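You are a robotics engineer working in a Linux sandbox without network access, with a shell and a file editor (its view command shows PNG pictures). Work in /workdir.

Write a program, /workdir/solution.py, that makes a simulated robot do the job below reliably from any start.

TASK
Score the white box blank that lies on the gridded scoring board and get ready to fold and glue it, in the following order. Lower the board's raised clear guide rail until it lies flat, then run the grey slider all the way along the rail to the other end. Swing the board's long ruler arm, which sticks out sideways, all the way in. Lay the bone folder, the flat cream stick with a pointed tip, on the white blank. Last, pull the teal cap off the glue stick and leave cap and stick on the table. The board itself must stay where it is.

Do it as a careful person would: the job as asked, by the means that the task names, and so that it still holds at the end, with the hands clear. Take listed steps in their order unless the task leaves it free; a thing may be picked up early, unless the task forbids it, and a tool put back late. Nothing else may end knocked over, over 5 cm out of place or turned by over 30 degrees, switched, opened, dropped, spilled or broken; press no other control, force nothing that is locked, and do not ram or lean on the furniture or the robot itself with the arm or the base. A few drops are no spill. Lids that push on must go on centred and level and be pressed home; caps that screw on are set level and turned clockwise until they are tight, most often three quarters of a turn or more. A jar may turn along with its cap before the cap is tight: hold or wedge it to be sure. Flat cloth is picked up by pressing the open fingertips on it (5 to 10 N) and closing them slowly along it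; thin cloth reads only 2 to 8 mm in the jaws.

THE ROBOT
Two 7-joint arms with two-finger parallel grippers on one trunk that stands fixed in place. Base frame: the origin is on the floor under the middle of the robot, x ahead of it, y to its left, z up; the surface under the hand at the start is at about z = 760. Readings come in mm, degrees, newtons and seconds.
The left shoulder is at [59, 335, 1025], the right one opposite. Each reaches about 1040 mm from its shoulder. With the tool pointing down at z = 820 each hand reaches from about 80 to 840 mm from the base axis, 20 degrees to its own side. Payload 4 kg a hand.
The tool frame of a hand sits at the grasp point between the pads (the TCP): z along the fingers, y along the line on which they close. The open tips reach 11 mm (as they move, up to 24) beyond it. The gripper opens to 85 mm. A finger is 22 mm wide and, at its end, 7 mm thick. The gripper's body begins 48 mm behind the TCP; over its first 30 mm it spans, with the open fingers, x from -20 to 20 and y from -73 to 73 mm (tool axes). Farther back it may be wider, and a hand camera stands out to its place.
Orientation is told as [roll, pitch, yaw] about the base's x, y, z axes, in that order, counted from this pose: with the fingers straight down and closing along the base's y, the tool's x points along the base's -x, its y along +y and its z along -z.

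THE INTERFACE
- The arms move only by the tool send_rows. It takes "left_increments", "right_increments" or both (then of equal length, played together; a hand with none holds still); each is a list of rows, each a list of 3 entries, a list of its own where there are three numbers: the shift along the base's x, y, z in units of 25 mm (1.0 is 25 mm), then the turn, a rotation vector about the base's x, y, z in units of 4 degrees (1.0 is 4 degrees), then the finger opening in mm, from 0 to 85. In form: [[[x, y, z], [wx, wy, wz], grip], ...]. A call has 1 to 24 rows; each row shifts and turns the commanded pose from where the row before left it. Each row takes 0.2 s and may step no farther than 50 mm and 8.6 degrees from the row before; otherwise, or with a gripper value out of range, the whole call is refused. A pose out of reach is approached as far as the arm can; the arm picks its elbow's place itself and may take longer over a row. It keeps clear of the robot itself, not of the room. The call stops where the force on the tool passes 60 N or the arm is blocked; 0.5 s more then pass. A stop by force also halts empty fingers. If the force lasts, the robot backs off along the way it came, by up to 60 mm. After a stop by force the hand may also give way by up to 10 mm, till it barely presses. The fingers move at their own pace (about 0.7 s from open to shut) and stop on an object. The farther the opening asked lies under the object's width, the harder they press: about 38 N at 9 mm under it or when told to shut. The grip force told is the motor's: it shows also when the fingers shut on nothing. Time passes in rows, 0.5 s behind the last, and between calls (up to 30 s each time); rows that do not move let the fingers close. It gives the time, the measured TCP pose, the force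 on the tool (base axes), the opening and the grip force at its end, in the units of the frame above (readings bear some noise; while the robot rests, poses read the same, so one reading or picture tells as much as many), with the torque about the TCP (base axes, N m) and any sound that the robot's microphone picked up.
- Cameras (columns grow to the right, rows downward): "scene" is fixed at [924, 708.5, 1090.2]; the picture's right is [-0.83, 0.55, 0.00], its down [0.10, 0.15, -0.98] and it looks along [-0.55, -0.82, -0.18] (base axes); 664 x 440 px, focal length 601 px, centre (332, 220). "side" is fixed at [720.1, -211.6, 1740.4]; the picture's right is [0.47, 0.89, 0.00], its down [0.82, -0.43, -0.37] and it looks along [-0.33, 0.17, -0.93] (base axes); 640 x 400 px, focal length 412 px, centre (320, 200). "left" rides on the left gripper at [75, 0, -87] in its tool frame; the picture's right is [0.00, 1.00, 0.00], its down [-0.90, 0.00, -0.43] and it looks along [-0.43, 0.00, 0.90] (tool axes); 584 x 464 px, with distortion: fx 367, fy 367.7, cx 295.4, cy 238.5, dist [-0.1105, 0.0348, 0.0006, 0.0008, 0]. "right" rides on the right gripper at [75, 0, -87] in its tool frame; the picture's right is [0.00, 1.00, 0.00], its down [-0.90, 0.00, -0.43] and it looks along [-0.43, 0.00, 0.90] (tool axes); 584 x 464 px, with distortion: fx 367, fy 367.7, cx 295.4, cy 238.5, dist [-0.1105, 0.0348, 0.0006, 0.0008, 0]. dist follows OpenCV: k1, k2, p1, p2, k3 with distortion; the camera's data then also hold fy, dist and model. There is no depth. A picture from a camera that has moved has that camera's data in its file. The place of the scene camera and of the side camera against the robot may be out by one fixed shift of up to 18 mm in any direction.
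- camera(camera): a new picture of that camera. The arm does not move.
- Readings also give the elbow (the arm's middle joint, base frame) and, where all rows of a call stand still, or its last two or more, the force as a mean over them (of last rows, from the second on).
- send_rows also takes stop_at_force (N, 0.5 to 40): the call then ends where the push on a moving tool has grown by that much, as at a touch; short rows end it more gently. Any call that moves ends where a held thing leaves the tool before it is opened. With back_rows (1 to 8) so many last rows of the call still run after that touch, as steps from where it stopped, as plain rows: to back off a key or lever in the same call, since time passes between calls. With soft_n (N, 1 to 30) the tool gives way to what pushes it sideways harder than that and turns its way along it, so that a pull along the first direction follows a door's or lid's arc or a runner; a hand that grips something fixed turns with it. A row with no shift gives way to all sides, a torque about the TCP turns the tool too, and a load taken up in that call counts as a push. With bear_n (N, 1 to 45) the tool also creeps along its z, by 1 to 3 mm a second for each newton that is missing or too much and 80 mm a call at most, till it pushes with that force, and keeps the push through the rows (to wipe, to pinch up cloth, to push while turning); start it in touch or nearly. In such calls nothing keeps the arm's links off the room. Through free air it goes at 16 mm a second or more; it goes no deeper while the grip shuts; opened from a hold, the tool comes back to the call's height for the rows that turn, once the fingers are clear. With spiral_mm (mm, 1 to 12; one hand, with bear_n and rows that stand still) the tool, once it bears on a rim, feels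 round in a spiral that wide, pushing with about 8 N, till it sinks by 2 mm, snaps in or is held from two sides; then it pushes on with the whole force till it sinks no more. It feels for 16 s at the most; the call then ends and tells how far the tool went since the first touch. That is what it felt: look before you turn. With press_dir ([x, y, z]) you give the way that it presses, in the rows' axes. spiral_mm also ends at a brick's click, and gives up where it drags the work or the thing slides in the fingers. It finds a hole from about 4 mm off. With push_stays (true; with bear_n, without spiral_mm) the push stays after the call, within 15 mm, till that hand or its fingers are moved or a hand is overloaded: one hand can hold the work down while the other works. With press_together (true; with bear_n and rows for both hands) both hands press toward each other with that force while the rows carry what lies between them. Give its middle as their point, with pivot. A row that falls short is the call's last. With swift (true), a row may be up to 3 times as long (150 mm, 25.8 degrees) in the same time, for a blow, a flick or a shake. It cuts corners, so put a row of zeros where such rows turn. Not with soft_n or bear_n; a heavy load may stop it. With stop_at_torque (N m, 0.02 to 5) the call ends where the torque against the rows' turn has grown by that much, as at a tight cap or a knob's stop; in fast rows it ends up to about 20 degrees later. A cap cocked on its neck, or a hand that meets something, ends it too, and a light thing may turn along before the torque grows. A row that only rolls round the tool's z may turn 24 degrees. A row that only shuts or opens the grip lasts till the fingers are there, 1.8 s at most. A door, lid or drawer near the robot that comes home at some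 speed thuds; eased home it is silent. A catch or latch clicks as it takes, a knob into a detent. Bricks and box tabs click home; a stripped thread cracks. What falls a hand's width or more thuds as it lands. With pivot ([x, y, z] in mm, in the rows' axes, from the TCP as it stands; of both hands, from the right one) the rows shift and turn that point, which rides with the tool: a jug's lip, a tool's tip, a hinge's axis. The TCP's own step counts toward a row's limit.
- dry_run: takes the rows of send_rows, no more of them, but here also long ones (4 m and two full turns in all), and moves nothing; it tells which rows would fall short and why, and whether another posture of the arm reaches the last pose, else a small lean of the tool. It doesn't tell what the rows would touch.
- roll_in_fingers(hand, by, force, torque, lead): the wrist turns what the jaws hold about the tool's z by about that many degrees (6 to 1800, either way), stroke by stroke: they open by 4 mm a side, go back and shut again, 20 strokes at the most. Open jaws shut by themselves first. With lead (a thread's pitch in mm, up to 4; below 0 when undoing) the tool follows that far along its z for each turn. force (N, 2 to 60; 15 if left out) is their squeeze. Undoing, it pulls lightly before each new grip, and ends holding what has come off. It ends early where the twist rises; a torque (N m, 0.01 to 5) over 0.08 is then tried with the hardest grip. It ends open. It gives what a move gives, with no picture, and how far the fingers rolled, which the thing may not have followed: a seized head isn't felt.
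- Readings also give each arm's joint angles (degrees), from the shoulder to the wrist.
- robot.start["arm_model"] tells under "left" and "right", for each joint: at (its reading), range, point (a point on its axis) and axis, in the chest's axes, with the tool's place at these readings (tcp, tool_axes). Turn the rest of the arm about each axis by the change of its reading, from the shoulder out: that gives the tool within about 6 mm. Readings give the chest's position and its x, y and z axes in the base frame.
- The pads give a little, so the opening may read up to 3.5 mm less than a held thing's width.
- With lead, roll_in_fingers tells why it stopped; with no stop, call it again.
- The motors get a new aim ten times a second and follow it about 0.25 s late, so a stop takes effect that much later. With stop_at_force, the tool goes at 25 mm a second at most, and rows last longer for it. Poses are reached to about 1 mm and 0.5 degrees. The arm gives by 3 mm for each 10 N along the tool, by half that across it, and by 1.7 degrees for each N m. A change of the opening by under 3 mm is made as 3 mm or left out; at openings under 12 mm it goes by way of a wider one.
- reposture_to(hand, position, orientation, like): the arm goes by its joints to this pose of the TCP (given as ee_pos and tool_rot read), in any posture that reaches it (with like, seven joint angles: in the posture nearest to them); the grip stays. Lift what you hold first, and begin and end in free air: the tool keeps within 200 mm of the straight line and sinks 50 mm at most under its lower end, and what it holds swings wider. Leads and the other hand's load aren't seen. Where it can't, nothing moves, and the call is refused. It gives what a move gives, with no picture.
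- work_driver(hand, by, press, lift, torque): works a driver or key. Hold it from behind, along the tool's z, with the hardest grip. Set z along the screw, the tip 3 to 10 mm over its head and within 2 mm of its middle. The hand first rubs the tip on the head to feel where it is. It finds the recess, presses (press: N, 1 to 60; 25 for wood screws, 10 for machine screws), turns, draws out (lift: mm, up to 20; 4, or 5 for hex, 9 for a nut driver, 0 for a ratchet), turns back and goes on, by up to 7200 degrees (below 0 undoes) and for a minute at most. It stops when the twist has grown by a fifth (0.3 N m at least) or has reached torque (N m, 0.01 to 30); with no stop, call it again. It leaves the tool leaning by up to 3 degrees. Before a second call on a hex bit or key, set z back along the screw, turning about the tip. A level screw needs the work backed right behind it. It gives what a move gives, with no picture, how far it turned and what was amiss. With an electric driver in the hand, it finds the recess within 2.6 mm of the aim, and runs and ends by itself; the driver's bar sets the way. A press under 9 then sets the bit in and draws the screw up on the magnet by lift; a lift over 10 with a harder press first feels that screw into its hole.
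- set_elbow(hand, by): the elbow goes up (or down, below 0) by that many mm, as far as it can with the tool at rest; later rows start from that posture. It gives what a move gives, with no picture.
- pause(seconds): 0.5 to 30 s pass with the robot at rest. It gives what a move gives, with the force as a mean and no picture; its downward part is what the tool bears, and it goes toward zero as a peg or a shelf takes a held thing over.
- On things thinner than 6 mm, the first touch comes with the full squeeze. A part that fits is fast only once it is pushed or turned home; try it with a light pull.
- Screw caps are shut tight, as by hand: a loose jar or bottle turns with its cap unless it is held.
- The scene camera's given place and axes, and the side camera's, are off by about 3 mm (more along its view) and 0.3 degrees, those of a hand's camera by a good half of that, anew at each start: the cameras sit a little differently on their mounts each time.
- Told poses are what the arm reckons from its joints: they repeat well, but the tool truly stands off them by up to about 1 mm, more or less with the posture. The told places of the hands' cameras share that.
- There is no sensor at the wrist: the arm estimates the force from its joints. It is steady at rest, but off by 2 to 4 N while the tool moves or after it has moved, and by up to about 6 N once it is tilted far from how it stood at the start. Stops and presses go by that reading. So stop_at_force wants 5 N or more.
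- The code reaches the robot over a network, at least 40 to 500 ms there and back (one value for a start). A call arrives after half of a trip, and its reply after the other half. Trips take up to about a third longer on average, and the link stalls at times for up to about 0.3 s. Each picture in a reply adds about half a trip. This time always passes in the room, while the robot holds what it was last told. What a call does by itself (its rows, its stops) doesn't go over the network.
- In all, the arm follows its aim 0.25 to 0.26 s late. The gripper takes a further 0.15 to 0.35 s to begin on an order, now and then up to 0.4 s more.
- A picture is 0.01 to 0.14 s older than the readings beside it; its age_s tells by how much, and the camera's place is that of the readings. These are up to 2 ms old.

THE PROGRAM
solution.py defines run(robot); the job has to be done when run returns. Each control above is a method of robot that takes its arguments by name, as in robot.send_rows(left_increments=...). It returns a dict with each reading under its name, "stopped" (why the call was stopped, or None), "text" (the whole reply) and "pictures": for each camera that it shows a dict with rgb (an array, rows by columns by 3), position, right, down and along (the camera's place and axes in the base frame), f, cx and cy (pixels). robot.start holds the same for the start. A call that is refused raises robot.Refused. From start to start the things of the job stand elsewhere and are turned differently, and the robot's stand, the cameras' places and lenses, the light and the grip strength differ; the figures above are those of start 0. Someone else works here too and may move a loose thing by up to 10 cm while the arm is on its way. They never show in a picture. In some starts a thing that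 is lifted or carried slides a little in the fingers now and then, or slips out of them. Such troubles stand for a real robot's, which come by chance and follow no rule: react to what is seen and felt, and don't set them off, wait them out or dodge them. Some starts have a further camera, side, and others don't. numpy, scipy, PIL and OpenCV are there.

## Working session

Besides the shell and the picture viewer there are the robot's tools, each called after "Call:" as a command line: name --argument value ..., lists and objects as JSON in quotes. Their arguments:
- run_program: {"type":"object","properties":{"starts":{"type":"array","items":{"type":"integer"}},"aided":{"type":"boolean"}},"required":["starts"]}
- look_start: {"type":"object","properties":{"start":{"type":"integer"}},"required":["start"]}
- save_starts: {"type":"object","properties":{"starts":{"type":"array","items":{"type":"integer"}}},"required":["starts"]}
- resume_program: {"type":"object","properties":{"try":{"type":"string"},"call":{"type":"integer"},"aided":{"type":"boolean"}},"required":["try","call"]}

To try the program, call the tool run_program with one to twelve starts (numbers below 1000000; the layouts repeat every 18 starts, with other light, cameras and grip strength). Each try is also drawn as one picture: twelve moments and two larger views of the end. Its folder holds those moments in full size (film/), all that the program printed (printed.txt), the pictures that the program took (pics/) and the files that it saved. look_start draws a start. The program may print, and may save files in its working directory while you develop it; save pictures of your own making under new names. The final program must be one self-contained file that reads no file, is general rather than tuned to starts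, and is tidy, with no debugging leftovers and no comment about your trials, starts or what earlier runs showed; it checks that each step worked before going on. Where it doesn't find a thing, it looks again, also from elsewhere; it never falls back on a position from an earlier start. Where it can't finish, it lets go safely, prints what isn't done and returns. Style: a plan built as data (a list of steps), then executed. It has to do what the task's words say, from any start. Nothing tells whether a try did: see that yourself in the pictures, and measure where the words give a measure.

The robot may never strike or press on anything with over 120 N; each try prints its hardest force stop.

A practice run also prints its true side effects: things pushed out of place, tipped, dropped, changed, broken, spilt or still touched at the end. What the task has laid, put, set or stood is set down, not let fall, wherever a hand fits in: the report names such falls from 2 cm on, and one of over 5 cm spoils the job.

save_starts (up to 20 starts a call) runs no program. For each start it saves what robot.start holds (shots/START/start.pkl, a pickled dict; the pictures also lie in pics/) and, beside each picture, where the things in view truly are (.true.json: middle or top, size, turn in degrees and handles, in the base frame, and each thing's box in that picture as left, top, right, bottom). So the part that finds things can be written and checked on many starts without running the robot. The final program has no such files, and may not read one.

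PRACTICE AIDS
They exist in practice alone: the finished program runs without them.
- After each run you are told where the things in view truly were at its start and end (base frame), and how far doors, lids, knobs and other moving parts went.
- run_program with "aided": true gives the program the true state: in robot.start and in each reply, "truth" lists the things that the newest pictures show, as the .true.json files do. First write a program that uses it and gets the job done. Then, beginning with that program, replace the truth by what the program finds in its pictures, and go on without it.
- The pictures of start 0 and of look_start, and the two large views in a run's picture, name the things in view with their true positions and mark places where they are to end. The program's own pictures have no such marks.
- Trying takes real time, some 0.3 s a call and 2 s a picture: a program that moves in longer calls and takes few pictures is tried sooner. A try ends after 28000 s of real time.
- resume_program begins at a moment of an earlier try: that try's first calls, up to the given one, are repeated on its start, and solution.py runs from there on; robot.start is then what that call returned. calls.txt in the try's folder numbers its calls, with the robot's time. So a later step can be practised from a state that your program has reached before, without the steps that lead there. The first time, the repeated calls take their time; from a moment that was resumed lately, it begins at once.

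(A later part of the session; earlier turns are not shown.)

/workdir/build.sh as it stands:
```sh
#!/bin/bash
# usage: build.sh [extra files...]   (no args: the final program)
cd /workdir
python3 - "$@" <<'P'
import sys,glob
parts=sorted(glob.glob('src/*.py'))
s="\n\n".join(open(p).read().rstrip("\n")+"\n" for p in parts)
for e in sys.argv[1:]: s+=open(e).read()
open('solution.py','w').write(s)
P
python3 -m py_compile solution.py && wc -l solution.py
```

```bash
cd /workdir && grep -E "view|find_cap|TOUCH|>>" runs/020_start105/log.txt | sed -E 's/ J \[.*E \[[^]]*\]//; s/\|folder[^|]*//; s/\|board.*//; s/\|slider.*//' | cut -c1-190; cat moved.py
```

```text
  view01 left |stick [535, 230, 801] -90.0 |cap [560, 350, 773] 23.0 tilt 180 
  view02 left |stick [535, 230, 801] -90.0 |cap [560, 350, 773] 23.0 tilt 180 
>> Done: pull the cap off the glue stick
  view03 left |stick [535, 230, 801] -90.0 |cap [560, 350, 773] 23.0 tilt 180 
     find_cap -> ([562.1, 351.4, 773.0],True,90) (0.0s)
  view04 left |stick [535, 230, 801] -90.0 |cap [560, 350, 773] 23.0 tilt 180 
     find_cap -> ([561.2, 350.1, 773.0],True,90) (0.0s)
  view05 left |stick [535, 230, 801] -90.0 |cap [560, 350, 773] 23.0 tilt 180 
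  [398.7] left n=15 {'stop_at_force': 5} -> [610.0, 391.9, 790.8] yaw 90.0 lean -19.8 op 24.1 F [-1.1, 0.2, -0.3] stopped in row 15 (left hand): TOUCH []
  view06 left |stick [535, 230, 801] -90.0 |cap [610, 385, 773] 23.0 tilt 180 
     find_cap -> ([610.7, 385.7, 773.0],True,90) (0.0s)
  view07 left |stick [535, 230, 801] -90.0 |cap [610, 385, 773] 23.0 tilt 180 
     find_cap -> ([610.6, 385.0, 773.0],True,90) (0.0s)
  [438.1] left n=15 {'stop_at_force': 5} -> [610.7, 401.1, 784.1] yaw 89.8 lean -50.1 op 24.1 F [-1.0, 0.0, -0.1] stopped in row 15 (left hand): TOUCH []
  view08 left |stick [535, 230, 801] -90.0 |cap [611, 387, 772] 0.0 tilt 90 
     find_cap -> ([612.2, 387.0, 772.0],False,90) (0.0s)
  view09 left |stick [535, 230, 801] -90.0 |cap [611, 387, 772] 0.0 tilt 90 
     find_cap -> ([612.3, 386.7, 772.0],False,90) (0.0s)
  [465.1] left n=15 {'stop_at_force': 5} -> [612.7, 402.9, 785.7] yaw 90.2 lean -50.1 op 24.1 F [-0.4, 0.8, 1.2] stopped in row 12 (left hand): TOUCH []
  view10 left |stick [535, 230, 801] -90.0 |cap [613, 389, 773] -23.0 
     find_cap -> ([613.4, 389.6, 773.0],True,90) (0.0s)
  view11 left |stick [535, 230, 801] -90.0 |cap [613, 389, 773] -23.0 
     find_cap -> ([613.3, 389.0, 773.0],True,90) (0.0s)
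  [486.0] left n=13 {'stop_at_force': 5} -> [637.7, 395.2, 809.9] yaw 89.8 lean -39.9 op 40.3 F [0.6, -0.8, -0.4] stopped in row 13 (left hand): TOUCH []
  view12 left |stick [535, 230, 801] -90.0 |cap [613, 389, 773] -23.0 
     find_cap -> ([613.2, 389.3, 773.0],True,90) (0.0s)
  view13 left |stick [535, 230, 801] -90.0 |cap [613, 389, 773] -23.0 
     find_cap -> ([613.1, 389.1, 773.0],True,90) (0.0s)
>> Done: leave the cap standing on the table
>> Done: take the hands away
import re,sys,glob
for f in sorted(sum((glob.glob(a+'/log.txt') for a in sys.argv[1:]),[])):
    last={}; lines=open(f).read().split('\n'); out=[]; lastview={}
    for i,l in enumerate(lines):
        if l.startswith('  view'):
            for n,c in re.findall(r'\|(folder|stick|board) (\[[^\]]*\])',l):
                c=eval(c)
                if n in last and abs(c[0]-last[n][0])+abs(c[1]-last[n][1])>8:
                    between=[x for x in lines[lastview[n]:i] if x.startswith('  [')]
                    if n!='folder' or not any(re.search(r'op 2[0-3]\.',x) for x in between):
                        out.append(f"   {n} {last[n]}->{c} at {l[2:8]} after: "+' ; '.join(re.sub(r' (n=\d+|lean.*|\{.*\})','',x.strip()) for x in between[-3:]))
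                last[n]=c; lastview[n]=i
        if l.startswith('>>') and 'Done' not in l or ('stopped' in l and 'TOUCH' not in l): out.append('   '+l[-200:])
    print(f[5:-8]); print('\n'.join(out[:int(6)]))
```

```bash
cd /workdir && ./build.sh dev/trace.py && ls runs/012_start116 | head -40
```

```text
1307 solution.py
calls.txt
film
film.png
log.txt
pics
printed.txt
solution.py
view01.pkl
view02.pkl
view03.pkl
view04.pkl
view05.pkl
view06.pkl
view07.pkl
view08.pkl
view09.pkl
view10.pkl
view11.pkl
view12.pkl
view13.pkl
view14.pkl
view15.pkl
view16.pkl
view17.pkl
view18.pkl
view19.pkl
view20.pkl
```

Call:
run_program --starts '[117,118,121,122,123,124,125,126,127,129]' --aided true

```text
start 117: the program ran to its end; ended at 255 s after 121 calls; force stops 0; side effects: none; picture: runs/021_start117/film.png
truly, at the start (base frame, mm): clear guide rail middle [502.0, 115.0, 813.0], turned to 91.0 degrees (shut 0.0, open 92.0); scoring slider middle [658.0, 120.0, 823.0], slid to 0.0 (shut 0.0, open 305.0); swing-out ruler middle [354.0, -195.0, 773.0], turned to 0.0 degrees (shut 88.0, open 0.0); bone folder middle [486.0, -313.0, 763.0], turned 111.0 degrees; white box blank middle [510.0, 20.0, 779.0], its own corners [[401.0, 78.0, 779.0], [403.0, -42.0, 779.0], [619.0, -38.0, 779.0], [617.0, 83.0, 779.0]], 100% lying open; glue stick middle [435.0, 280.0, 801.0], turned -90.0 degrees; glue stick cap middle [435.0, 280.0, 839.0], turned -90.0 degrees; scoring button middle [658.0, 128.0, 822.0], slid to -0.0 (shut 0.0, open 2.0); scoring board middle [500.0, 0.0, 774.0], turned -90.0 degrees; orange box blank middle [665.0, 335.0, 760.0], its own corners [[560.0, 401.0, 761.0], [554.0, 280.0, 761.0], [770.0, 269.0, 761.0], [776.0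, 390.0, 761.0]], 100% lying open; grid sheet middle [698.0, -49.0, 760.0], its own corners [[558.0, 167.0, 760.0], [558.0, -265.0, 760.0], [838.0, -265.0, 760.0], [838.0, 167.0, 760.0]], 100% lying open
truly, at the end (base frame, mm): clear guide rail middle [502.0, 88.0, 783.0], turned to -0.0 degrees (shut 0.0, open 92.0); scoring slider middle [354.0, 78.0, 787.0], slid to 304.7 (shut 0.0, open 305.0); swing-out ruler middle [442.0, -112.0, 773.0], turned to 88.0 degrees (shut 88.0, open 0.0); bone folder middle [512.0, 14.0, 782.0], turned -179.0 degrees; white box blank middle [510.0, 20.0, 779.0], its own corners [[401.0, 78.0, 779.0], [403.0, -43.0, 779.0], [619.0, -38.0, 779.0], [617.0, 82.0, 779.0]], 100% lying open; glue stick middle [434.0, 280.0, 801.0], turned -90.0 degrees; glue stick cap middle [489.0, 324.0, 773.0], turned -90.0 degrees; pulpboard coaster middle [585.0, -490.0, 761.0], turned -88.0 degrees; scored card base middle [660.0, 495.0, 760.0], its own corners [[550.0, 561.0, 761.0], [555.0, 421.0, 761.0], [770.0, 429.0, 761.0], [765.0, 569.0, 761.0]], 100% lying open; rubber stamp middle [672.0, -505.0, 773.0], turned -81.0 degrees; orange box blank middle [665.0, 335.0, 760.0], its own corners [[560.0, 401.0, 761.0], [554.0, 280.0, 761.0], [770.0, 269.0, 761.0], [776.0, 390.0, 761.0]], 100% lying open; note card middle [582.0, -635.0, 760.0], its own corners [[547.0, -570.0, 760.0], [541.0, -696.0, 760.0], [617.0, -700.0, 760.0], [623.0, -574.0, 760.0]], 100% lying open; rubber stamp middle [657.0, -588.0, 773.0], turned -111.0 degrees; paper offcut middle [705.0, -371.0, 760.0], its own corners [[641.0, -366.0, 760.0], [679.0, -430.0, 760.0], [769.0, -376.0, 760.0], [731.0, -312.0, 760.0]], 100% lying open; folded scrap paper middle [714.0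, -362.0, 763.0], its own corners [[654.0, -339.0, 760.0], [706.0, -425.0, 760.0], [706.0, -424.0, 761.0], [655.0, -339.0, 761.0]], 51% lying open; folded paper slip middle [717.0, -351.0, 769.0], its own corners [[674.0, -331.0, 762.0], [709.0, -398.0, 762.0], [711.0, -397.0, 763.0], [676.0, -331.0, 763.0]], 52% lying open
truly, parts that move: clear guide rail turns from 0 (shut) to 92 (open) degrees: 91 at the start, -0 to 91 on the way, -0 at the end; scoring slider slides from 0 (shut) to 305 (open) mm: 0 at the start, 0 to 304.7 on the way, 304.7 at the end; swing-out ruler turns from 88 (shut) to 0 (open) degrees: 0 at the start, 0 to 88 on the way, 88 at the end; scoring button slides from 0 (shut) to 2 (open) mm: -0 at the start, -0 to -0 on the way, -0 at the end; orange ink pad lid turns from 0 (shut) to 150 (open) degrees: -0 at the start, -0 to -0 on the way, -0 at the end

start 118: the program ran to its end; ended at 255 s after 120 calls; force stops 0; side effects: none; picture: runs/021_start118/film.png
truly, at the start (base frame, mm): clear guide rail middle [552.0, 115.0, 813.0], turned to 91.0 degrees (shut 0.0, open 92.0); scoring slider middle [708.0, 120.0, 823.0], slid to 0.0 (shut 0.0, open 305.0); swing-out ruler middle [404.0, -195.0, 773.0], turned to 0.0 degrees (shut 88.0, open 0.0); bone folder middle [501.0, -399.0, 763.0], turned 73.0 degrees; white box blank middle [560.0, 20.0, 779.0], its own corners [[451.0, 78.0, 779.0], [453.0, -42.0, 779.0], [669.0, -38.0, 779.0], [667.0, 83.0, 779.0]], 100% lying open; glue stick middle [485.0, 280.0, 801.0], turned -90.0 degrees; glue stick cap middle [485.0, 280.0, 839.0], turned -90.0 degrees; scoring board middle [550.0, 0.0, 774.0], turned -90.0 degrees; scoring button middle [708.0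, 128.0, 822.0], slid to -0.0 (shut 0.0, open 2.0)
truly, at the end (base frame, mm): clear guide rail middle [552.0, 88.0, 782.0], turned to -0.0 degrees (shut 0.0, open 92.0); scoring slider middle [403.0, 78.0, 787.0], slid to 304.9 (shut 0.0, open 305.0); swing-out ruler middle [492.0, -112.0, 773.0], turned to 88.0 degrees (shut 88.0, open 0.0); bone folder middle [564.0, 13.0, 782.0], turned 1.0 degrees; white box blank middle [560.0, 20.0, 779.0], its own corners [[451.0, 78.0, 779.0], [453.0, -43.0, 779.0], [669.0, -38.0, 779.0], [667.0, 83.0, 779.0]], 100% lying open; glue stick middle [485.0, 280.0, 801.0], turned -90.0 degrees; glue stick cap middle [541.0, 319.0, 773.0], turned -89.0 degrees; pulpboard coaster middle [635.0, -490.0, 761.0], turned -88.0 degrees; note card middle [632.0, -635.0, 760.0], its own corners [[597.0, -570.0, 760.0], [591.0, -696.0, 760.0], [667.0, -700.0, 760.0], [673.0, -574.0, 760.0]], 100% lying open; scored card base middle [710.0, 495.0, 760.0], its own corners [[600.0, 561.0, 761.0], [605.0, 421.0, 761.0], [820.0, 429.0, 761.0], [815.0, 569.0, 761.0]], 100% lying open; rubber stamp middle [722.0, -505.0, 773.0], turned -81.0 degrees; orange box blank middle [715.0, 335.0, 760.0], its own corners [[610.0, 401.0, 761.0], [604.0, 280.0, 761.0], [820.0, 269.0, 761.0], [826.0, 390.0, 761.0]], 100% lying open; rubber stamp middle [707.0, -588.0, 773.0], turned -111.0 degrees; scoring button middle [403.0, 78.0, 795.0], slid to -0.0 (shut 0.0, open 2.0); paper offcut middle [755.0, -371.0, 760.0], its own corners [[691.0, -366.0, 760.0], [729.0, -430.0, 760.0], [819.0, -376.0, 760.0], [781.0, -312.0, 760.0]], 100% lying open; folded scrap paper middle [764.0, -362.0, 763.0], its own corners [[704.0, -339.0, 760.0], [756.0, -425.0, 760.0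], [756.0, -424.0, 761.0], [705.0, -339.0, 761.0]], 51% lying open
truly, parts that move: clear guide rail turns from 0 (shut) to 92 (open) degrees: 91 at the start, -0 to 91 on the way, -0 at the end; scoring slider slides from 0 (shut) to 305 (open) mm: 0 at the start, 0 to 304.9 on the way, 304.9 at the end; swing-out ruler turns from 88 (shut) to 0 (open) degrees: 0 at the start, 0 to 88 on the way, 88 at the end; scoring button slides from 0 (shut) to 2 (open) mm: -0 at the start, -0 to -0 on the way, -0 at the end; punch lever turns from 0 (shut) to 8 (open) degrees: -0 at the start, -0 to -0 on the way, -0 at the end; orange ink pad lid turns from 0 (shut) to 150 (open) degrees: -0 at the start, -0 to -0 on the way, -0 at the end

start 121: the program ran to its end; ended at 235 s after 108 calls; force stops 0; side effects: none; picture: runs/021_start121/film.png
truly, at the start (base frame, mm): clear guide rail middle [552.0, 115.0, 813.0], turned to 91.0 degrees (shut 0.0, open 92.0); scoring slider middle [708.0, 120.0, 823.0], slid to 0.0 (shut 0.0, open 305.0); swing-out ruler middle [404.0, -195.0, 773.0], turned to 0.0 degrees (shut 88.0, open 0.0); bone folder middle [517.0, -396.0, 763.0], turned -8.0 degrees; white box blank middle [560.0, 20.0, 779.0], its own corners [[451.0, 78.0, 779.0], [453.0, -42.0, 779.0], [669.0, -38.0, 779.0], [667.0, 83.0, 779.0]], 100% lying open; glue stick middle [485.0, 280.0, 801.0], turned -90.0 degrees; glue stick cap middle [485.0, 280.0, 839.0], turned -90.0 degrees; scoring button middle [708.0, 128.0, 822.0], slid to -0.0 (shut 0.0, open 2.0); scoring board middle [550.0, 0.0, 774.0], turned -90.0 degrees; orange box blank middle [715.0, 335.0, 760.0], its own corners [[610.0, 401.0, 761.0], [604.0, 280.0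, 761.0], [820.0, 269.0, 761.0], [826.0, 390.0, 761.0]], 100% lying open; grid sheet middle [748.0, -49.0, 760.0], its own corners [[608.0, 167.0, 760.0], [608.0, -265.0, 760.0], [888.0, -265.0, 760.0], [888.0, 167.0, 760.0]], 100% lying open; folded paper slip middle [767.0, -351.0, 769.0], its own corners [[724.0, -331.0, 762.0], [759.0, -398.0, 762.0], [761.0, -397.0, 763.0], [726.0, -331.0, 763.0]], 52% lying open; folded scrap paper middle [764.0, -362.0, 763.0], its own corners [[704.0, -339.0, 760.0], [756.0, -425.0, 760.0], [756.0, -424.0, 761.0], [705.0, -339.0, 761.0]], 51% lying open; paper offcut middle [755.0, -371.0, 760.0], its own corners [[691.0, -366.0, 760.0], [729.0, -430.0, 760.0], [819.0, -376.0, 760.0], [781.0, -312.0, 760.0]], 100% lying open; pulpboard coaster middle [635.0, -490.0, 761.0], turned -88.0 degrees
truly, at the end (base frame, mm): clear guide rail middle [552.0, 88.0, 783.0], turned to -0.0 degrees (shut 0.0, open 92.0); scoring slider middle [403.0, 78.0, 787.0], slid to 305.0 (shut 0.0, open 305.0); swing-out ruler middle [492.0, -112.0, 773.0], turned to 88.0 degrees (shut 88.0, open 0.0); bone folder middle [560.0, 14.0, 782.0], turned 1.0 degrees; white box blank middle [560.0, 20.0, 779.0], its own corners [[451.0, 78.0, 779.0], [454.0, -42.0, 779.0], [669.0, -38.0, 779.0], [667.0, 83.0, 779.0]], 100% lying open; glue stick middle [485.0, 281.0, 801.0], turned -90.0 degrees; glue stick cap middle [542.0, 322.0, 773.0], turned -90.0 degrees; pulpboard coaster middle [635.0, -490.0, 761.0], turned -88.0 degrees; note card middle [632.0, -635.0, 760.0], its own corners [[597.0, -570.0, 760.0], [591.0, -696.0, 760.0], [667.0, -700.0, 760.0], [673.0, -574.0, 760.0]], 100% lying open; scored card base middle [710.0, 495.0, 760.0],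 its own corners [[600.0, 561.0, 761.0], [605.0, 421.0, 761.0], [820.0, 429.0, 761.0], [815.0, 569.0, 761.0]], 100% lying open; rubber stamp middle [722.0, -505.0, 773.0], turned -81.0 degrees; orange box blank middle [715.0, 335.0, 760.0], its own corners [[610.0, 401.0, 761.0], [604.0, 280.0, 761.0], [820.0, 269.0, 761.0], [826.0, 390.0, 761.0]], 100% lying open; rubber stamp middle [707.0, -588.0, 773.0], turned -111.0 degrees; scoring button middle [403.0, 78.0, 795.0], slid to -0.0 (shut 0.0, open 2.0); paper offcut middle [755.0, -371.0, 760.0], its own corners [[691.0, -366.0, 760.0], [729.0, -430.0, 760.0], [819.0, -376.0, 760.0], [781.0, -312.0, 760.0]], 100% lying open; folded scrap paper middle [764.0, -362.0, 763.0], its own corners [[704.0, -339.0, 760.0], [756.0, -425.0, 760.0], [756.0, -424.0, 761.0], [705.0, -339.0, 761.0]], 51% lying open
truly, parts that move: clear guide rail turns from 0 (shut) to 92 (open) degrees: 91 at the start, -0 to 91 on the way, -0 at the end; scoring slider slides from 0 (shut) to 305 (open) mm: 0 at the start, 0 to 305 on the way, 305 at the end; swing-out ruler turns from 88 (shut) to 0 (open) degrees: 0 at the start, 0 to 88 on the way, 88 at the end; scoring button slides from 0 (shut) to 2 (open) mm: -0 at the start, -0 to -0 on the way, -0 at the end; orange ink pad lid turns from 0 (shut) to 150 (open) degrees: -0 at the start, -0 to -0 on the way, -0 at the end

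start 122: the program ran to its end; ended at 350 s after 169 calls; force stops 0; side effects: none; picture: runs/021_start122/film.png
truly, at the start (base frame, mm): clear guide rail middle [552.0, 165.0, 813.0], turned to 91.0 degrees (shut 0.0, open 92.0); scoring slider middle [708.0, 170.0, 823.0], slid to 0.0 (shut 0.0, open 305.0); swing-out ruler middle [404.0, -145.0, 773.0], turned to 0.0 degrees (shut 88.0, open 0.0); bone folder middle [537.0, -314.0, 763.0], turned 112.0 degrees; white box blank middle [560.0, 70.0, 779.0], its own corners [[451.0, 128.0, 779.0], [453.0, 7.0, 779.0], [669.0, 12.0, 779.0], [667.0, 132.0, 779.0]], 100% lying open; glue stick middle [485.0, 330.0, 801.0], turned -90.0 degrees; glue stick cap middle [485.0, 330.0, 839.0], turned -90.0 degrees; scoring button middle [708.0, 177.0, 822.0], slid to -0.0 (shut 0.0, open 2.0); scoring board middle [550.0, 50.0, 774.0], turned -90.0 degrees; orange box blank middle [715.0, 385.0, 760.0], its own corners [[610.0, 451.0, 761.0], [604.0, 330.0, 761.0], [820.0, 319.0, 761.0], [826.0, 439.0, 761.0]], 100% lying open
truly, at the end (base frame, mm): clear guide rail middle [552.0, 137.0, 783.0], turned to -0.0 degrees (shut 0.0, open 92.0); scoring slider middle [403.0, 128.0, 787.0], slid to 305.0 (shut 0.0, open 305.0); swing-out ruler middle [492.0, -63.0, 773.0], turned to 88.0 degrees (shut 88.0, open 0.0); bone folder middle [561.0, 48.0, 782.0], turned 173.0 degrees; white box blank middle [559.0, 67.0, 779.0], its own corners [[450.0, 124.0, 779.0], [453.0, 4.0, 779.0], [669.0, 9.0, 779.0], [666.0, 130.0, 779.0]], 100% lying open; glue stick middle [486.0, 329.0, 801.0], turned -90.0 degrees; glue stick cap middle [540.0, 373.0, 773.0], turned -90.0 degrees; pulpboard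 coaster middle [635.0, -440.0, 761.0], turned -88.0 degrees; note card middle [632.0, -585.0, 760.0], its own corners [[597.0, -520.0, 760.0], [590.0, -647.0, 760.0], [667.0, -651.0, 760.0], [673.0, -524.0, 760.0]], 100% lying open; scoring button middle [403.0, 128.0, 795.0], slid to -0.0 (shut 0.0, open 2.0); rubber stamp middle [722.0, -455.0, 773.0], turned -81.0 degrees; rubber stamp middle [707.0, -538.0, 773.0], turned -111.0 degrees; orange box blank middle [715.0, 385.0, 760.0], its own corners [[610.0, 451.0, 761.0], [604.0, 330.0, 761.0], [820.0, 319.0, 761.0], [826.0, 439.0, 761.0]], 100% lying open; scored card base middle [710.0, 545.0, 760.0], its own corners [[600.0, 611.0, 761.0], [605.0, 471.0, 761.0], [820.0, 479.0, 761.0], [816.0, 618.0, 761.0]], 100% lying open; paper offcut middle [755.0, -321.0, 760.0], its own corners [[691.0, -316.0, 760.0], [729.0, -380.0, 760.0], [819.0, -326.0, 760.0], [781.0, -262.0, 760.0]], 100% lying open; rubber stamp middle [728.0, -635.0, 773.0], turned -62.0 degrees
truly, parts that move: clear guide rail turns from 0 (shut) to 92 (open) degrees: 91 at the start, -0 to 91 on the way, -0 at the end; scoring slider slides from 0 (shut) to 305 (open) mm: 0 at the start, 0 to 305 on the way, 305 at the end; swing-out ruler turns from 88 (shut) to 0 (open) degrees: 0 at the start, 0 to 88 on the way, 88 at the end; scoring button slides from 0 (shut) to 2 (open) mm: -0 at the start, -0 to -0 on the way, -0 at the end; punch lever turns from 0 (shut) to 8 (open) degrees: -0 at the start, -0 to -0 on the way, -0 at the end; orange ink pad lid turns from 0 (shut) to 150 (open) degrees: -0 at the start, -0 to -0 on the way, -0 at the end
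lay the bone folder on the blank: the right hand did not get there: stopped in row 10 (right hand): the held thing left the tool; the commanded pose is now the measured one
lay the bone folder on the blank: the right hand did not get there: stopped in row 9 (right hand): the held thing left the tool; the commanded pose is now the measured one

start 123: the program ran to its end; ended at 292 s after 125 calls; force stops 0; side effects: none; picture: runs/021_start123/film.png
truly, at the start (base frame, mm): clear guide rail middle [602.0, 65.0, 813.0], turned to 91.0 degrees (shut 0.0, open 92.0); scoring slider middle [758.0, 70.0, 823.0], slid to 0.0 (shut 0.0, open 305.0); swing-out ruler middle [454.0, -245.0, 773.0], turned to 0.0 degrees (shut 88.0, open 0.0); bone folder middle [576.0, -473.0, 763.0], turned 94.0 degrees; white box blank middle [610.0, -30.0, 779.0], its own corners [[501.0, 28.0, 779.0], [503.0, -93.0, 779.0], [719.0, -88.0, 779.0], [717.0, 32.0, 779.0]], 100% lying open; glue stick middle [535.0, 230.0, 801.0], turned -90.0 degrees; glue stick cap middle [535.0, 230.0, 839.0], turned -90.0 degrees; scoring board middle [600.0, -50.0, 774.0], turned -90.0 degrees; scoring button middle [758.0, 77.0, 822.0], slid to -0.0 (shut 0.0, open 2.0); grid sheet middle [798.0, -99.0, 760.0], its own corners [[658.0, 117.0, 760.0], [658.0, -315.0, 760.0], [938.0, -315.0, 760.0], [938.0, 117.0, 760.0]], 100% lying open; pulpboard coaster middle [685.0, -540.0, 761.0], turned -88.0 degrees; folded paper slip middle [817.0, -401.0, 769.0], its own corners [[774.0, -382.0, 762.0], [809.0, -448.0, 762.0], [811.0, -447.0, 763.0], [776.0, -381.0, 763.0]], 52% lying open
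truly, at the end (base frame, mm): clear guide rail middle [601.0, 37.0, 782.0], turned to -0.0 degrees (shut 0.0, open 92.0); scoring slider middle [452.0, 28.0, 787.0], slid to 305.0 (shut 0.0, open 305.0); swing-out ruler middle [542.0, -163.0, 773.0], turned to 88.0 degrees (shut 88.0, open 0.0); bone folder middle [609.0, -39.0, 782.0], turned -179.0 degrees; white box blank middle [609.0, -30.0, 779.0], its own corners [[500.0, 28.0, 779.0], [503.0, -93.0, 779.0], [719.0, -88.0, 779.0], [716.0, 33.0, 779.0]], 100% lying open; glue stick middle [535.0, 231.0, 801.0], turned -90.0 degrees; glue stick cap middle [597.0, 265.0, 773.0], turned -90.0 degrees; pulpboard coaster middle [685.0, -540.0, 761.0], turned -88.0 degrees; scored card base middle [760.0, 445.0, 760.0], its own corners [[650.0, 511.0, 761.0], [655.0, 371.0, 761.0], [870.0, 379.0, 761.0], [866.0, 518.0, 761.0]], 100% lying open; rubber stamp middle [772.0, -555.0, 773.0], turned -81.0 degrees; note card middle [682.0, -685.0, 760.0], its own corners [[647.0, -620.0, 760.0], [640.0, -747.0, 760.0], [717.0, -751.0, 760.0], [723.0, -624.0, 760.0]], 100% lying open
truly, parts that move: clear guide rail turns from 0 (shut) to 92 (open) degrees: 91 at the start, -0 to 91 on the way, -0 at the end; scoring slider slides from 0 (shut) to 305 (open) mm: 0 at the start, 0 to 305 on the way, 305 at the end; swing-out ruler turns from 88 (shut) to 0 (open) degrees: 0 at the start, 0 to 88 on the way, 88 at the end; scoring button slides from 0 (shut) to 2 (open) mm: -0 at the start, -0 to -0 on the way, -0 at the end; punch ram slides from 0 (shut) to 11 (open) mm: -0 at the start, -0 to -0 on the way, -0 at the end; punch lever turns from 0 (shut) to 8 (open) degrees: -0 at the start, -0 to -0 on the way, -0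 at the end; orange ink pad lid turns from 0 (shut) to 150 (open) degrees: -0 at the start, -0 to -0 on the way, -0 at the end

start 124: the program ran to its end; ended at 263 s after 139 calls; force stops 0; side effects: none; picture: runs/021_start124/film.png
truly, at the start (base frame, mm): clear guide rail middle [552.0, 115.0, 813.0], turned to 91.0 degrees (shut 0.0, open 92.0); scoring slider middle [708.0, 120.0, 823.0], slid to 0.0 (shut 0.0, open 305.0); swing-out ruler middle [404.0, -195.0, 773.0], turned to 0.0 degrees (shut 88.0, open 0.0); bone folder middle [475.0, -316.0, 763.0], turned 161.0 degrees; white box blank middle [560.0, 20.0, 779.0], its own corners [[451.0, 78.0, 779.0], [453.0, -43.0, 779.0], [669.0, -38.0, 779.0], [667.0, 82.0, 779.0]], 100% lying open; glue stick middle [485.0, 280.0, 801.0], turned -90.0 degrees; glue stick cap middle [485.0, 280.0, 839.0], turned -90.0 degrees; scoring button middle [708.0, 127.0, 822.0], slid to -0.0 (shut 0.0, open 2.0); scoring board middle [550.0, 0.0, 774.0], turned -90.0 degrees; orange box blank middle [715.0, 335.0, 760.0], its own corners [[610.0, 401.0, 761.0], [604.0, 280.0, 761.0], [820.0, 269.0, 761.0], [826.0, 389.0, 761.0]], 100% lying open; scored card base middle [710.0, 495.0, 760.0], its own corners [[600.0, 561.0, 761.0], [605.0, 421.0, 761.0], [820.0, 429.0, 761.0], [816.0, 568.0, 761.0]], 100% lying open
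truly, at the end (base frame, mm): clear guide rail middle [552.0, 87.0, 783.0], turned to -0.0 degrees (shut 0.0, open 92.0); scoring slider middle [405.0, 78.0, 787.0], slid to 303.8 (shut 0.0, open 305.0); swing-out ruler middle [492.0, -113.0, 773.0], turned to 88.0 degrees (shut 88.0, open 0.0); bone folder middle [563.0, 10.0, 782.0], turned -179.0 degrees; white box blank middle [561.0, 20.0, 779.0], its own corners [[452.0, 78.0, 779.0], [454.0, -43.0, 779.0], [670.0, -38.0, 779.0], [667.0, 82.0, 779.0]], 100% lying open; glue stick middle [486.0, 278.0, 801.0], turned -90.0 degrees; glue stick cap middle [543.0, 318.0, 773.0], turned -90.0 degrees; pulpboard coaster middle [635.0, -490.0, 761.0], turned -88.0 degrees; note card middle [632.0, -635.0, 760.0], its own corners [[597.0, -570.0, 760.0], [590.0, -697.0, 760.0], [667.0, -701.0, 760.0], [673.0, -574.0, 760.0]], 100% lying open; scored card base middle [710.0, 495.0, 760.0], its own corners [[600.0, 561.0, 761.0], [605.0, 421.0, 761.0], [820.0, 429.0, 761.0], [816.0, 568.0, 761.0]], 100% lying open; rubber stamp middle [722.0, -505.0, 773.0], turned -81.0 degrees; orange box blank middle [715.0, 335.0, 760.0], its own corners [[610.0, 401.0, 761.0], [604.0, 280.0, 761.0], [820.0, 269.0, 761.0], [826.0, 389.0, 761.0]], 100% lying open; rubber stamp middle [707.0, -588.0, 773.0], turned -111.0 degrees; scoring button middle [405.0, 78.0, 795.0], slid to -0.0 (shut 0.0, open 2.0); paper offcut middle [755.0, -371.0, 760.0], its own corners [[691.0, -366.0, 760.0], [729.0, -430.0, 760.0], [819.0, -376.0, 760.0], [781.0, -312.0, 760.0]], 100% lying open; folded scrap paper middle [763.0, -362.0, 763.0], its own corners [[704.0, -339.0, 760.0], [756.0, -425.0, 760.0], [756.0, -424.0, 761.0], [705.0, -339.0, 761.0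]], 51% lying open
truly, parts that move: clear guide rail turns from 0 (shut) to 92 (open) degrees: 91 at the start, -0 to 91 on the way, -0 at the end; scoring slider slides from 0 (shut) to 305 (open) mm: 0 at the start, 0 to 303.8 on the way, 303.8 at the end; swing-out ruler turns from 88 (shut) to 0 (open) degrees: 0 at the start, 0 to 88 on the way, 88 at the end; scoring button slides from 0 (shut) to 2 (open) mm: -0 at the start, -0 to -0 on the way, -0 at the end; punch ram slides from 0 (shut) to 11 (open) mm: -0 at the start, -0 to -0 on the way, -0 at the end; punch lever turns from 0 (shut) to 8 (open) degrees: -0 at the start, -0 to -0 on the way, -0 at the end; orange ink pad lid turns from 0 (shut) to 150 (open) degrees: -0 at the start, -0 to -0 on the way, -0 at the end

start 125: the program ran to its end; ended at 251 s after 130 calls; force stops 0; side effects: none; picture: runs/021_start125/film.png
truly, at the start (base frame, mm): clear guide rail middle [552.0, 115.0, 813.0], turned to 91.0 degrees (shut 0.0, open 92.0); scoring slider middle [708.0, 120.0, 823.0], slid to 0.0 (shut 0.0, open 305.0); swing-out ruler middle [404.0, -195.0, 773.0], turned to 0.0 degrees (shut 88.0, open 0.0); bone folder middle [561.0, -277.0, 763.0], turned 112.0 degrees; white box blank middle [560.0, 20.0, 779.0], its own corners [[451.0, 78.0, 779.0], [453.0, -43.0, 779.0], [669.0, -38.0, 779.0], [667.0, 82.0, 779.0]], 100% lying open; glue stick middle [485.0, 280.0, 801.0], turned -90.0 degrees; glue stick cap middle [485.0, 280.0, 839.0], turned -90.0 degrees; scoring board middle [550.0, 0.0, 774.0], turned -90.0 degrees; scoring button middle [708.0, 127.0, 822.0], slid to -0.0 (shut 0.0, open 2.0)
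truly, at the end (base frame, mm): clear guide rail middle [552.0, 87.0, 783.0], turned to -0.0 degrees (shut 0.0, open 92.0); scoring slider middle [404.0, 78.0, 787.0], slid to 304.6 (shut 0.0, open 305.0); swing-out ruler middle [492.0, -113.0, 773.0], turned to 88.0 degrees (shut 88.0, open 0.0); bone folder middle [559.0, 12.0, 782.0], turned -179.0 degrees; white box blank middle [560.0, 20.0, 779.0], its own corners [[451.0, 78.0, 779.0], [453.0, -43.0, 779.0], [669.0, -38.0, 779.0], [667.0, 82.0, 779.0]], 100% lying open; glue stick middle [485.0, 281.0, 801.0], turned -90.0 degrees; glue stick cap middle [543.0, 322.0, 773.0], turned -89.0 degrees; pulpboard coaster middle [635.0, -490.0, 761.0], turned -88.0 degrees; note card middle [632.0, -635.0, 760.0], its own corners [[597.0, -570.0, 760.0], [590.0, -697.0, 760.0], [667.0, -701.0, 760.0], [673.0, -574.0, 760.0]], 100% lying open; scored card base middle [710.0, 495.0, 760.0], its own corners [[600.0, 561.0, 761.0], [605.0, 421.0, 761.0], [820.0, 429.0, 761.0], [816.0, 568.0, 761.0]], 100% lying open; rubber stamp middle [722.0, -505.0, 773.0], turned -81.0 degrees; orange box blank middle [715.0, 335.0, 760.0], its own corners [[610.0, 401.0, 761.0], [604.0, 280.0, 761.0], [820.0, 269.0, 761.0], [826.0, 389.0, 761.0]], 100% lying open; rubber stamp middle [707.0, -588.0, 773.0], turned -111.0 degrees; paper offcut middle [755.0, -371.0, 760.0], its own corners [[691.0, -366.0, 760.0], [729.0, -430.0, 760.0], [819.0, -376.0, 760.0], [781.0, -312.0, 760.0]], 100% lying open; folded scrap paper middle [763.0, -362.0, 763.0], its own corners [[704.0, -339.0, 760.0], [756.0, -425.0, 760.0], [756.0, -424.0, 761.0], [705.0, -339.0, 761.0]], 51% lying open; folded paper slip middle [767.0, -351.0, 769.0], its own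 corners [[724.0, -332.0, 762.0], [759.0, -398.0, 762.0], [761.0, -397.0, 763.0], [726.0, -331.0, 763.0]], 52% lying open
truly, parts that move: clear guide rail turns from 0 (shut) to 92 (open) degrees: 91 at the start, -0 to 91 on the way, -0 at the end; scoring slider slides from 0 (shut) to 305 (open) mm: 0 at the start, 0 to 304.6 on the way, 304.6 at the end; swing-out ruler turns from 88 (shut) to 0 (open) degrees: 0 at the start, 0 to 88 on the way, 88 at the end; scoring button slides from 0 (shut) to 2 (open) mm: -0 at the start, -0 to -0 on the way, -0 at the end; punch lever turns from 0 (shut) to 8 (open) degrees: -0 at the start, -0 to -0 on the way, -0 at the end; orange ink pad lid turns from 0 (shut) to 150 (open) degrees: -0 at the start, -0 to -0 on the way, -0 at the end

start 126: the program ran to its end; ended at 274 s after 141 calls; force stops 0; side effects: none; picture: runs/021_start126/film.png
truly, at the start (base frame, mm): clear guide rail middle [552.0, 115.0, 813.0], turned to 91.0 degrees (shut 0.0, open 92.0); scoring slider middle [708.0, 120.0, 823.0], slid to 0.0 (shut 0.0, open 305.0); swing-out ruler middle [404.0, -195.0, 773.0], turned to 0.0 degrees (shut 88.0, open 0.0); bone folder middle [494.0, -271.0, 763.0], turned -17.0 degrees; white box blank middle [560.0, 20.0, 779.0], its own corners [[451.0, 78.0, 779.0], [453.0, -43.0, 779.0], [669.0, -38.0, 779.0], [667.0, 82.0, 779.0]], 100% lying open; glue stick middle [485.0, 280.0, 801.0], turned -90.0 degrees; glue stick cap middle [485.0, 280.0, 839.0], turned -90.0 degrees; scoring button middle [708.0, 127.0, 822.0], slid to -0.0 (shut 0.0, open 2.0); scoring board middle [550.0, 0.0, 774.0], turned -90.0 degrees; orange box blank middle [715.0, 335.0, 760.0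], its own corners [[610.0, 401.0, 761.0], [604.0, 280.0, 761.0], [820.0, 269.0, 761.0], [826.0, 389.0, 761.0]], 100% lying open; folded paper slip middle [767.0, -351.0, 769.0], its own corners [[724.0, -332.0, 762.0], [759.0, -398.0, 762.0], [761.0, -397.0, 763.0], [726.0, -331.0, 763.0]], 52% lying open; pulpboard coaster middle [635.0, -490.0, 761.0], turned -88.0 degrees; paper offcut middle [755.0, -371.0, 760.0], its own corners [[691.0, -366.0, 760.0], [729.0, -430.0, 760.0], [819.0, -376.0, 760.0], [781.0, -312.0, 760.0]], 100% lying open; folded scrap paper middle [763.0, -362.0, 763.0], its own corners [[704.0, -339.0, 760.0], [756.0, -425.0, 760.0], [756.0, -424.0, 761.0], [705.0, -339.0, 761.0]], 51% lying open; grid sheet middle [748.0, -49.0, 760.0], its own corners [[608.0, 167.0, 760.0], [608.0, -265.0, 760.0], [888.0, -265.0, 760.0], [888.0, 167.0, 760.0]], 100% lying open; scored card base middle [710.0, 495.0, 760.0], its own corners [[600.0, 561.0, 761.0], [605.0, 421.0, 761.0], [820.0, 429.0, 761.0], [816.0, 568.0, 761.0]], 100% lying open
truly, at the end (base frame, mm): clear guide rail middle [552.0, 87.0, 783.0], turned to -0.0 degrees (shut 0.0, open 92.0); scoring slider middle [403.0, 78.0, 787.0], slid to 305.0 (shut 0.0, open 305.0); swing-out ruler middle [492.0, -113.0, 773.0], turned to 88.0 degrees (shut 88.0, open 0.0); bone folder middle [561.0, 12.0, 782.0], turned 1.0 degrees; white box blank middle [560.0, 20.0, 779.0], its own corners [[451.0, 78.0, 779.0], [454.0, -42.0, 779.0], [669.0, -38.0, 779.0], [667.0, 83.0, 779.0]], 100% lying open; glue stick middle [485.0, 280.0, 801.0], turned -90.0 degrees; glue stick cap middle [542.0, 322.0, 773.0], turned -104.0 degrees; pulpboard coaster middle [635.0, -490.0, 761.0], turned -88.0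 degrees; note card middle [632.0, -635.0, 760.0], its own corners [[597.0, -570.0, 760.0], [590.0, -697.0, 760.0], [667.0, -701.0, 760.0], [673.0, -574.0, 760.0]], 100% lying open; scored card base middle [710.0, 495.0, 760.0], its own corners [[600.0, 561.0, 761.0], [605.0, 421.0, 761.0], [820.0, 429.0, 761.0], [816.0, 568.0, 761.0]], 100% lying open; rubber stamp middle [722.0, -505.0, 773.0], turned -81.0 degrees; orange box blank middle [715.0, 335.0, 760.0], its own corners [[610.0, 401.0, 761.0], [604.0, 280.0, 761.0], [820.0, 269.0, 761.0], [826.0, 389.0, 761.0]], 100% lying open; rubber stamp middle [707.0, -588.0, 773.0], turned -111.0 degrees; scoring button middle [403.0, 78.0, 795.0], slid to -0.0 (shut 0.0, open 2.0); paper offcut middle [755.0, -371.0, 760.0], its own corners [[691.0, -366.0, 760.0], [729.0, -430.0, 760.0], [819.0, -376.0, 760.0], [781.0, -312.0, 760.0]], 100% lying open; folded scrap paper middle [763.0, -362.0, 763.0], its own corners [[704.0, -339.0, 760.0], [756.0, -425.0, 760.0], [756.0, -424.0, 761.0], [705.0, -339.0, 761.0]], 51% lying open
truly, parts that move: clear guide rail turns from 0 (shut) to 92 (open) degrees: 91 at the start, -0 to 91 on the way, -0 at the end; scoring slider slides from 0 (shut) to 305 (open) mm: 0 at the start, 0 to 305 on the way, 305 at the end; swing-out ruler turns from 88 (shut) to 0 (open) degrees: 0 at the start, 0 to 88 on the way, 88 at the end; scoring button slides from 0 (shut) to 2 (open) mm: -0 at the start, -0 to -0 on the way, -0 at the end; punch lever turns from 0 (shut) to 8 (open) degrees: -0 at the start, -0 to -0 on the way, -0 at the end; orange ink pad lid turns from 0 (shut) to 150 (open) degrees: -0 at the start, -0 to -0 on the way, -0 at the end

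start 127: the program ran to its end; ended at 268 s after 138 calls; force stops 0; side effects: none; picture: runs/021_start127/film.png
truly, at the start (base frame, mm): clear guide rail middle [552.0, 115.0, 813.0], turned to 91.0 degrees (shut 0.0, open 92.0); scoring slider middle [708.0, 120.0, 823.0], slid to 0.0 (shut 0.0, open 305.0); swing-out ruler middle [404.0, -195.0, 773.0], turned to 0.0 degrees (shut 88.0, open 0.0); bone folder middle [570.0, -363.0, 763.0], turned 63.0 degrees; white box blank middle [560.0, 20.0, 779.0], its own corners [[451.0, 78.0, 779.0], [453.0, -43.0, 779.0], [669.0, -38.0, 779.0], [667.0, 82.0, 779.0]], 100% lying open; glue stick middle [485.0, 280.0, 801.0], turned -90.0 degrees; glue stick cap middle [485.0, 280.0, 839.0], turned -90.0 degrees; scoring board middle [550.0, 0.0, 774.0], turned -90.0 degrees; scoring button middle [708.0, 127.0, 822.0], slid to -0.0 (shut 0.0, open 2.0)
truly, at the end (base frame, mm): clear guide rail middle [552.0, 87.0, 783.0], turned to -0.0 degrees (shut 0.0, open 92.0); scoring slider middle [403.0, 78.0, 788.0], slid to 305.0 (shut 0.0, open 305.0); swing-out ruler middle [492.0, -113.0, 773.0], turned to 88.0 degrees (shut 88.0, open 0.0); bone folder middle [562.0, 12.0, 783.0], turned 1.0 degrees; white box blank middle [560.0, 21.0, 779.0], its own corners [[451.0, 79.0, 779.0], [453.0, -42.0, 779.0], [669.0, -38.0, 780.0], [667.0, 83.0, 780.0]], 100% lying open; glue stick middle [485.0, 280.0, 801.0], turned -90.0 degrees; glue stick cap middle [542.0, 322.0, 773.0], turned -90.0 degrees; pulpboard coaster middle [635.0, -490.0, 761.0], turned -88.0 degrees; note card middle [632.0, -635.0, 760.0], its own corners [[597.0, -570.0, 760.0], [590.0, -697.0, 760.0], [667.0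, -701.0, 760.0], [673.0, -574.0, 760.0]], 100% lying open; scored card base middle [710.0, 495.0, 760.0], its own corners [[600.0, 561.0, 761.0], [605.0, 421.0, 761.0], [820.0, 429.0, 761.0], [816.0, 568.0, 761.0]], 100% lying open; rubber stamp middle [722.0, -505.0, 773.0], turned -81.0 degrees; orange box blank middle [715.0, 335.0, 760.0], its own corners [[610.0, 401.0, 761.0], [604.0, 280.0, 761.0], [820.0, 269.0, 761.0], [826.0, 389.0, 761.0]], 100% lying open; rubber stamp middle [707.0, -588.0, 773.0], turned -111.0 degrees; scoring button middle [403.0, 78.0, 795.0], slid to -0.0 (shut 0.0, open 2.0); paper offcut middle [755.0, -371.0, 760.0], its own corners [[691.0, -366.0, 760.0], [729.0, -430.0, 760.0], [819.0, -376.0, 760.0], [781.0, -312.0, 760.0]], 100% lying open; folded scrap paper middle [763.0, -362.0, 763.0], its own corners [[704.0, -339.0, 760.0], [756.0, -425.0, 760.0], [756.0, -424.0, 761.0], [705.0, -339.0, 761.0]], 51% lying open
truly, parts that move: clear guide rail turns from 0 (shut) to 92 (open) degrees: 91 at the start, -0 to 91 on the way, -0 at the end; scoring slider slides from 0 (shut) to 305 (open) mm: 0 at the start, 0 to 305 on the way, 305 at the end; swing-out ruler turns from 88 (shut) to 0 (open) degrees: 0 at the start, 0 to 88 on the way, 88 at the end; scoring button slides from 0 (shut) to 2 (open) mm: -0 at the start, -0 to -0 on the way, -0 at the end; punch ram slides from 0 (shut) to 11 (open) mm: -0 at the start, -0 to -0 on the way, -0 at the end; punch lever turns from 0 (shut) to 8 (open) degrees: -0 at the start, -0 to -0 on the way, -0 at the end; orange ink pad lid turns from 0 (shut) to 150 (open) degrees: -0 at the start, -0 to -0 on the way, -0 at the end
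lay the bone folder on the blank: the right hand did not get there: stopped in row 4 (right hand): the held thing left the tool; the commanded pose is now the measured one

start 129: the program ran to its end; ended at 261 s after 117 calls; force stops 0; side effects: none; picture: runs/021_start129/film.png
truly, at the start (base frame, mm): clear guide rail middle [502.0, 115.0, 813.0], turned to 91.0 degrees (shut 0.0, open 92.0); scoring slider middle [658.0, 120.0, 823.0], slid to 0.0 (shut 0.0, open 305.0); swing-out ruler middle [354.0, -195.0, 773.0], turned to 0.0 degrees (shut 88.0, open 0.0); bone folder middle [341.0, -400.0, 763.0], turned -169.0 degrees; white box blank middle [510.0, 20.0, 779.0], its own corners [[401.0, 78.0, 779.0], [403.0, -43.0, 779.0], [619.0, -38.0, 779.0], [617.0, 82.0, 779.0]], 100% lying open; glue stick middle [435.0, 280.0, 801.0], turned -90.0 degrees; glue stick cap middle [435.0, 280.0, 839.0], turned -90.0 degrees; scoring button middle [658.0, 127.0, 822.0], slid to -0.0 (shut 0.0, open 2.0); orange box blank middle [665.0, 335.0, 760.0], its own corners [[560.0, 401.0, 761.0], [554.0, 280.0, 761.0], [770.0, 269.0, 761.0], [776.0, 389.0, 761.0]], 100% lying open; scoring board middle [500.0, 0.0, 774.0], turned -90.0 degrees; folded paper slip middle [717.0, -351.0, 769.0], its own corners [[674.0, -332.0, 762.0], [709.0, -398.0, 762.0], [711.0, -397.0, 763.0], [676.0, -331.0, 763.0]], 52% lying open; folded scrap paper middle [713.0, -362.0, 763.0], its own corners [[654.0, -339.0, 760.0], [706.0, -425.0, 760.0], [706.0, -424.0, 761.0], [655.0, -339.0, 761.0]], 51% lying open; paper offcut middle [705.0, -371.0, 760.0], its own corners [[641.0, -366.0, 760.0], [679.0, -430.0, 760.0], [769.0, -376.0, 760.0], [731.0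, -312.0, 760.0]], 100% lying open; pulpboard coaster middle [585.0, -490.0, 761.0], turned -88.0 degrees; grid sheet middle [698.0, -49.0, 760.0], its own corners [[558.0, 167.0, 760.0], [558.0, -265.0, 760.0], [838.0, -265.0, 760.0], [838.0, 167.0, 760.0]], 100% lying open; scored card base middle [660.0, 495.0, 760.0], its own corners [[550.0, 561.0, 761.0], [555.0, 421.0, 761.0], [770.0, 429.0, 761.0], [766.0, 568.0, 761.0]], 100% lying open
truly, at the end (base frame, mm): clear guide rail middle [502.0, 87.0, 783.0], turned to -0.0 degrees (shut 0.0, open 92.0); scoring slider middle [354.0, 78.0, 787.0], slid to 304.3 (shut 0.0, open 305.0); swing-out ruler middle [442.0, -113.0, 773.0], turned to 88.0 degrees (shut 88.0, open 0.0); bone folder middle [512.0, 11.0, 782.0], turned -179.0 degrees; white box blank middle [510.0, 20.0, 779.0], its own corners [[401.0, 78.0, 779.0], [403.0, -43.0, 779.0], [619.0, -38.0, 779.0], [616.0, 82.0, 779.0]], 100% lying open; glue stick middle [435.0, 281.0, 801.0], turned -90.0 degrees; glue stick cap middle [491.0, 325.0, 773.0], turned -90.0 degrees; pulpboard coaster middle [585.0, -490.0, 761.0], turned -88.0 degrees; scored card base middle [660.0, 495.0, 760.0], its own corners [[550.0, 561.0, 761.0], [555.0, 421.0, 761.0], [770.0, 429.0, 761.0], [766.0, 568.0, 761.0]], 100% lying open; rubber stamp middle [672.0, -505.0, 773.0], turned -81.0 degrees; note card middle [582.0, -635.0, 760.0], its own corners [[547.0, -570.0, 760.0], [540.0, -697.0, 760.0], [617.0, -701.0, 760.0], [623.0, -574.0, 760.0]], 100% lying open; orange box blank middle [665.0, 335.0, 760.0], its own corners [[560.0, 401.0, 761.0], [554.0, 280.0, 761.0], [770.0, 269.0, 761.0], [776.0, 389.0, 761.0]], 100% lying open; rubber stamp middle [657.0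, -588.0, 773.0], turned -111.0 degrees; paper offcut middle [705.0, -371.0, 760.0], its own corners [[641.0, -366.0, 760.0], [679.0, -430.0, 760.0], [769.0, -376.0, 760.0], [731.0, -312.0, 760.0]], 100% lying open; folded scrap paper middle [713.0, -362.0, 763.0], its own corners [[654.0, -339.0, 760.0], [706.0, -425.0, 760.0], [706.0, -424.0, 761.0], [655.0, -339.0, 761.0]], 51% lying open; folded paper slip middle [717.0, -351.0, 769.0], its own corners [[674.0, -332.0, 762.0], [709.0, -398.0, 762.0], [711.0, -397.0, 763.0], [676.0, -331.0, 763.0]], 52% lying open
truly, parts that move: clear guide rail turns from 0 (shut) to 92 (open) degrees: 91 at the start, -0 to 91 on the way, -0 at the end; scoring slider slides from 0 (shut) to 305 (open) mm: 0 at the start, 0 to 304.3 on the way, 304.3 at the end; swing-out ruler turns from 88 (shut) to 0 (open) degrees: 0 at the start, 0 to 88 on the way, 88 at the end; scoring button slides from 0 (shut) to 2 (open) mm: -0 at the start, -0 to -0 on the way, -0 at the end; punch ram slides from 0 (shut) to 11 (open) mm: -0 at the start, -0 to -0 on the way, -0 at the end; orange ink pad lid turns from 0 (shut) to 150 (open) degrees: -0 at the start, -0 to -0 on the way, -0 at the end; punch lever turns from 0 (shut) to 8 (open) degrees: -0 at the start, -0 to -0 on the way, -0 at the end
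```

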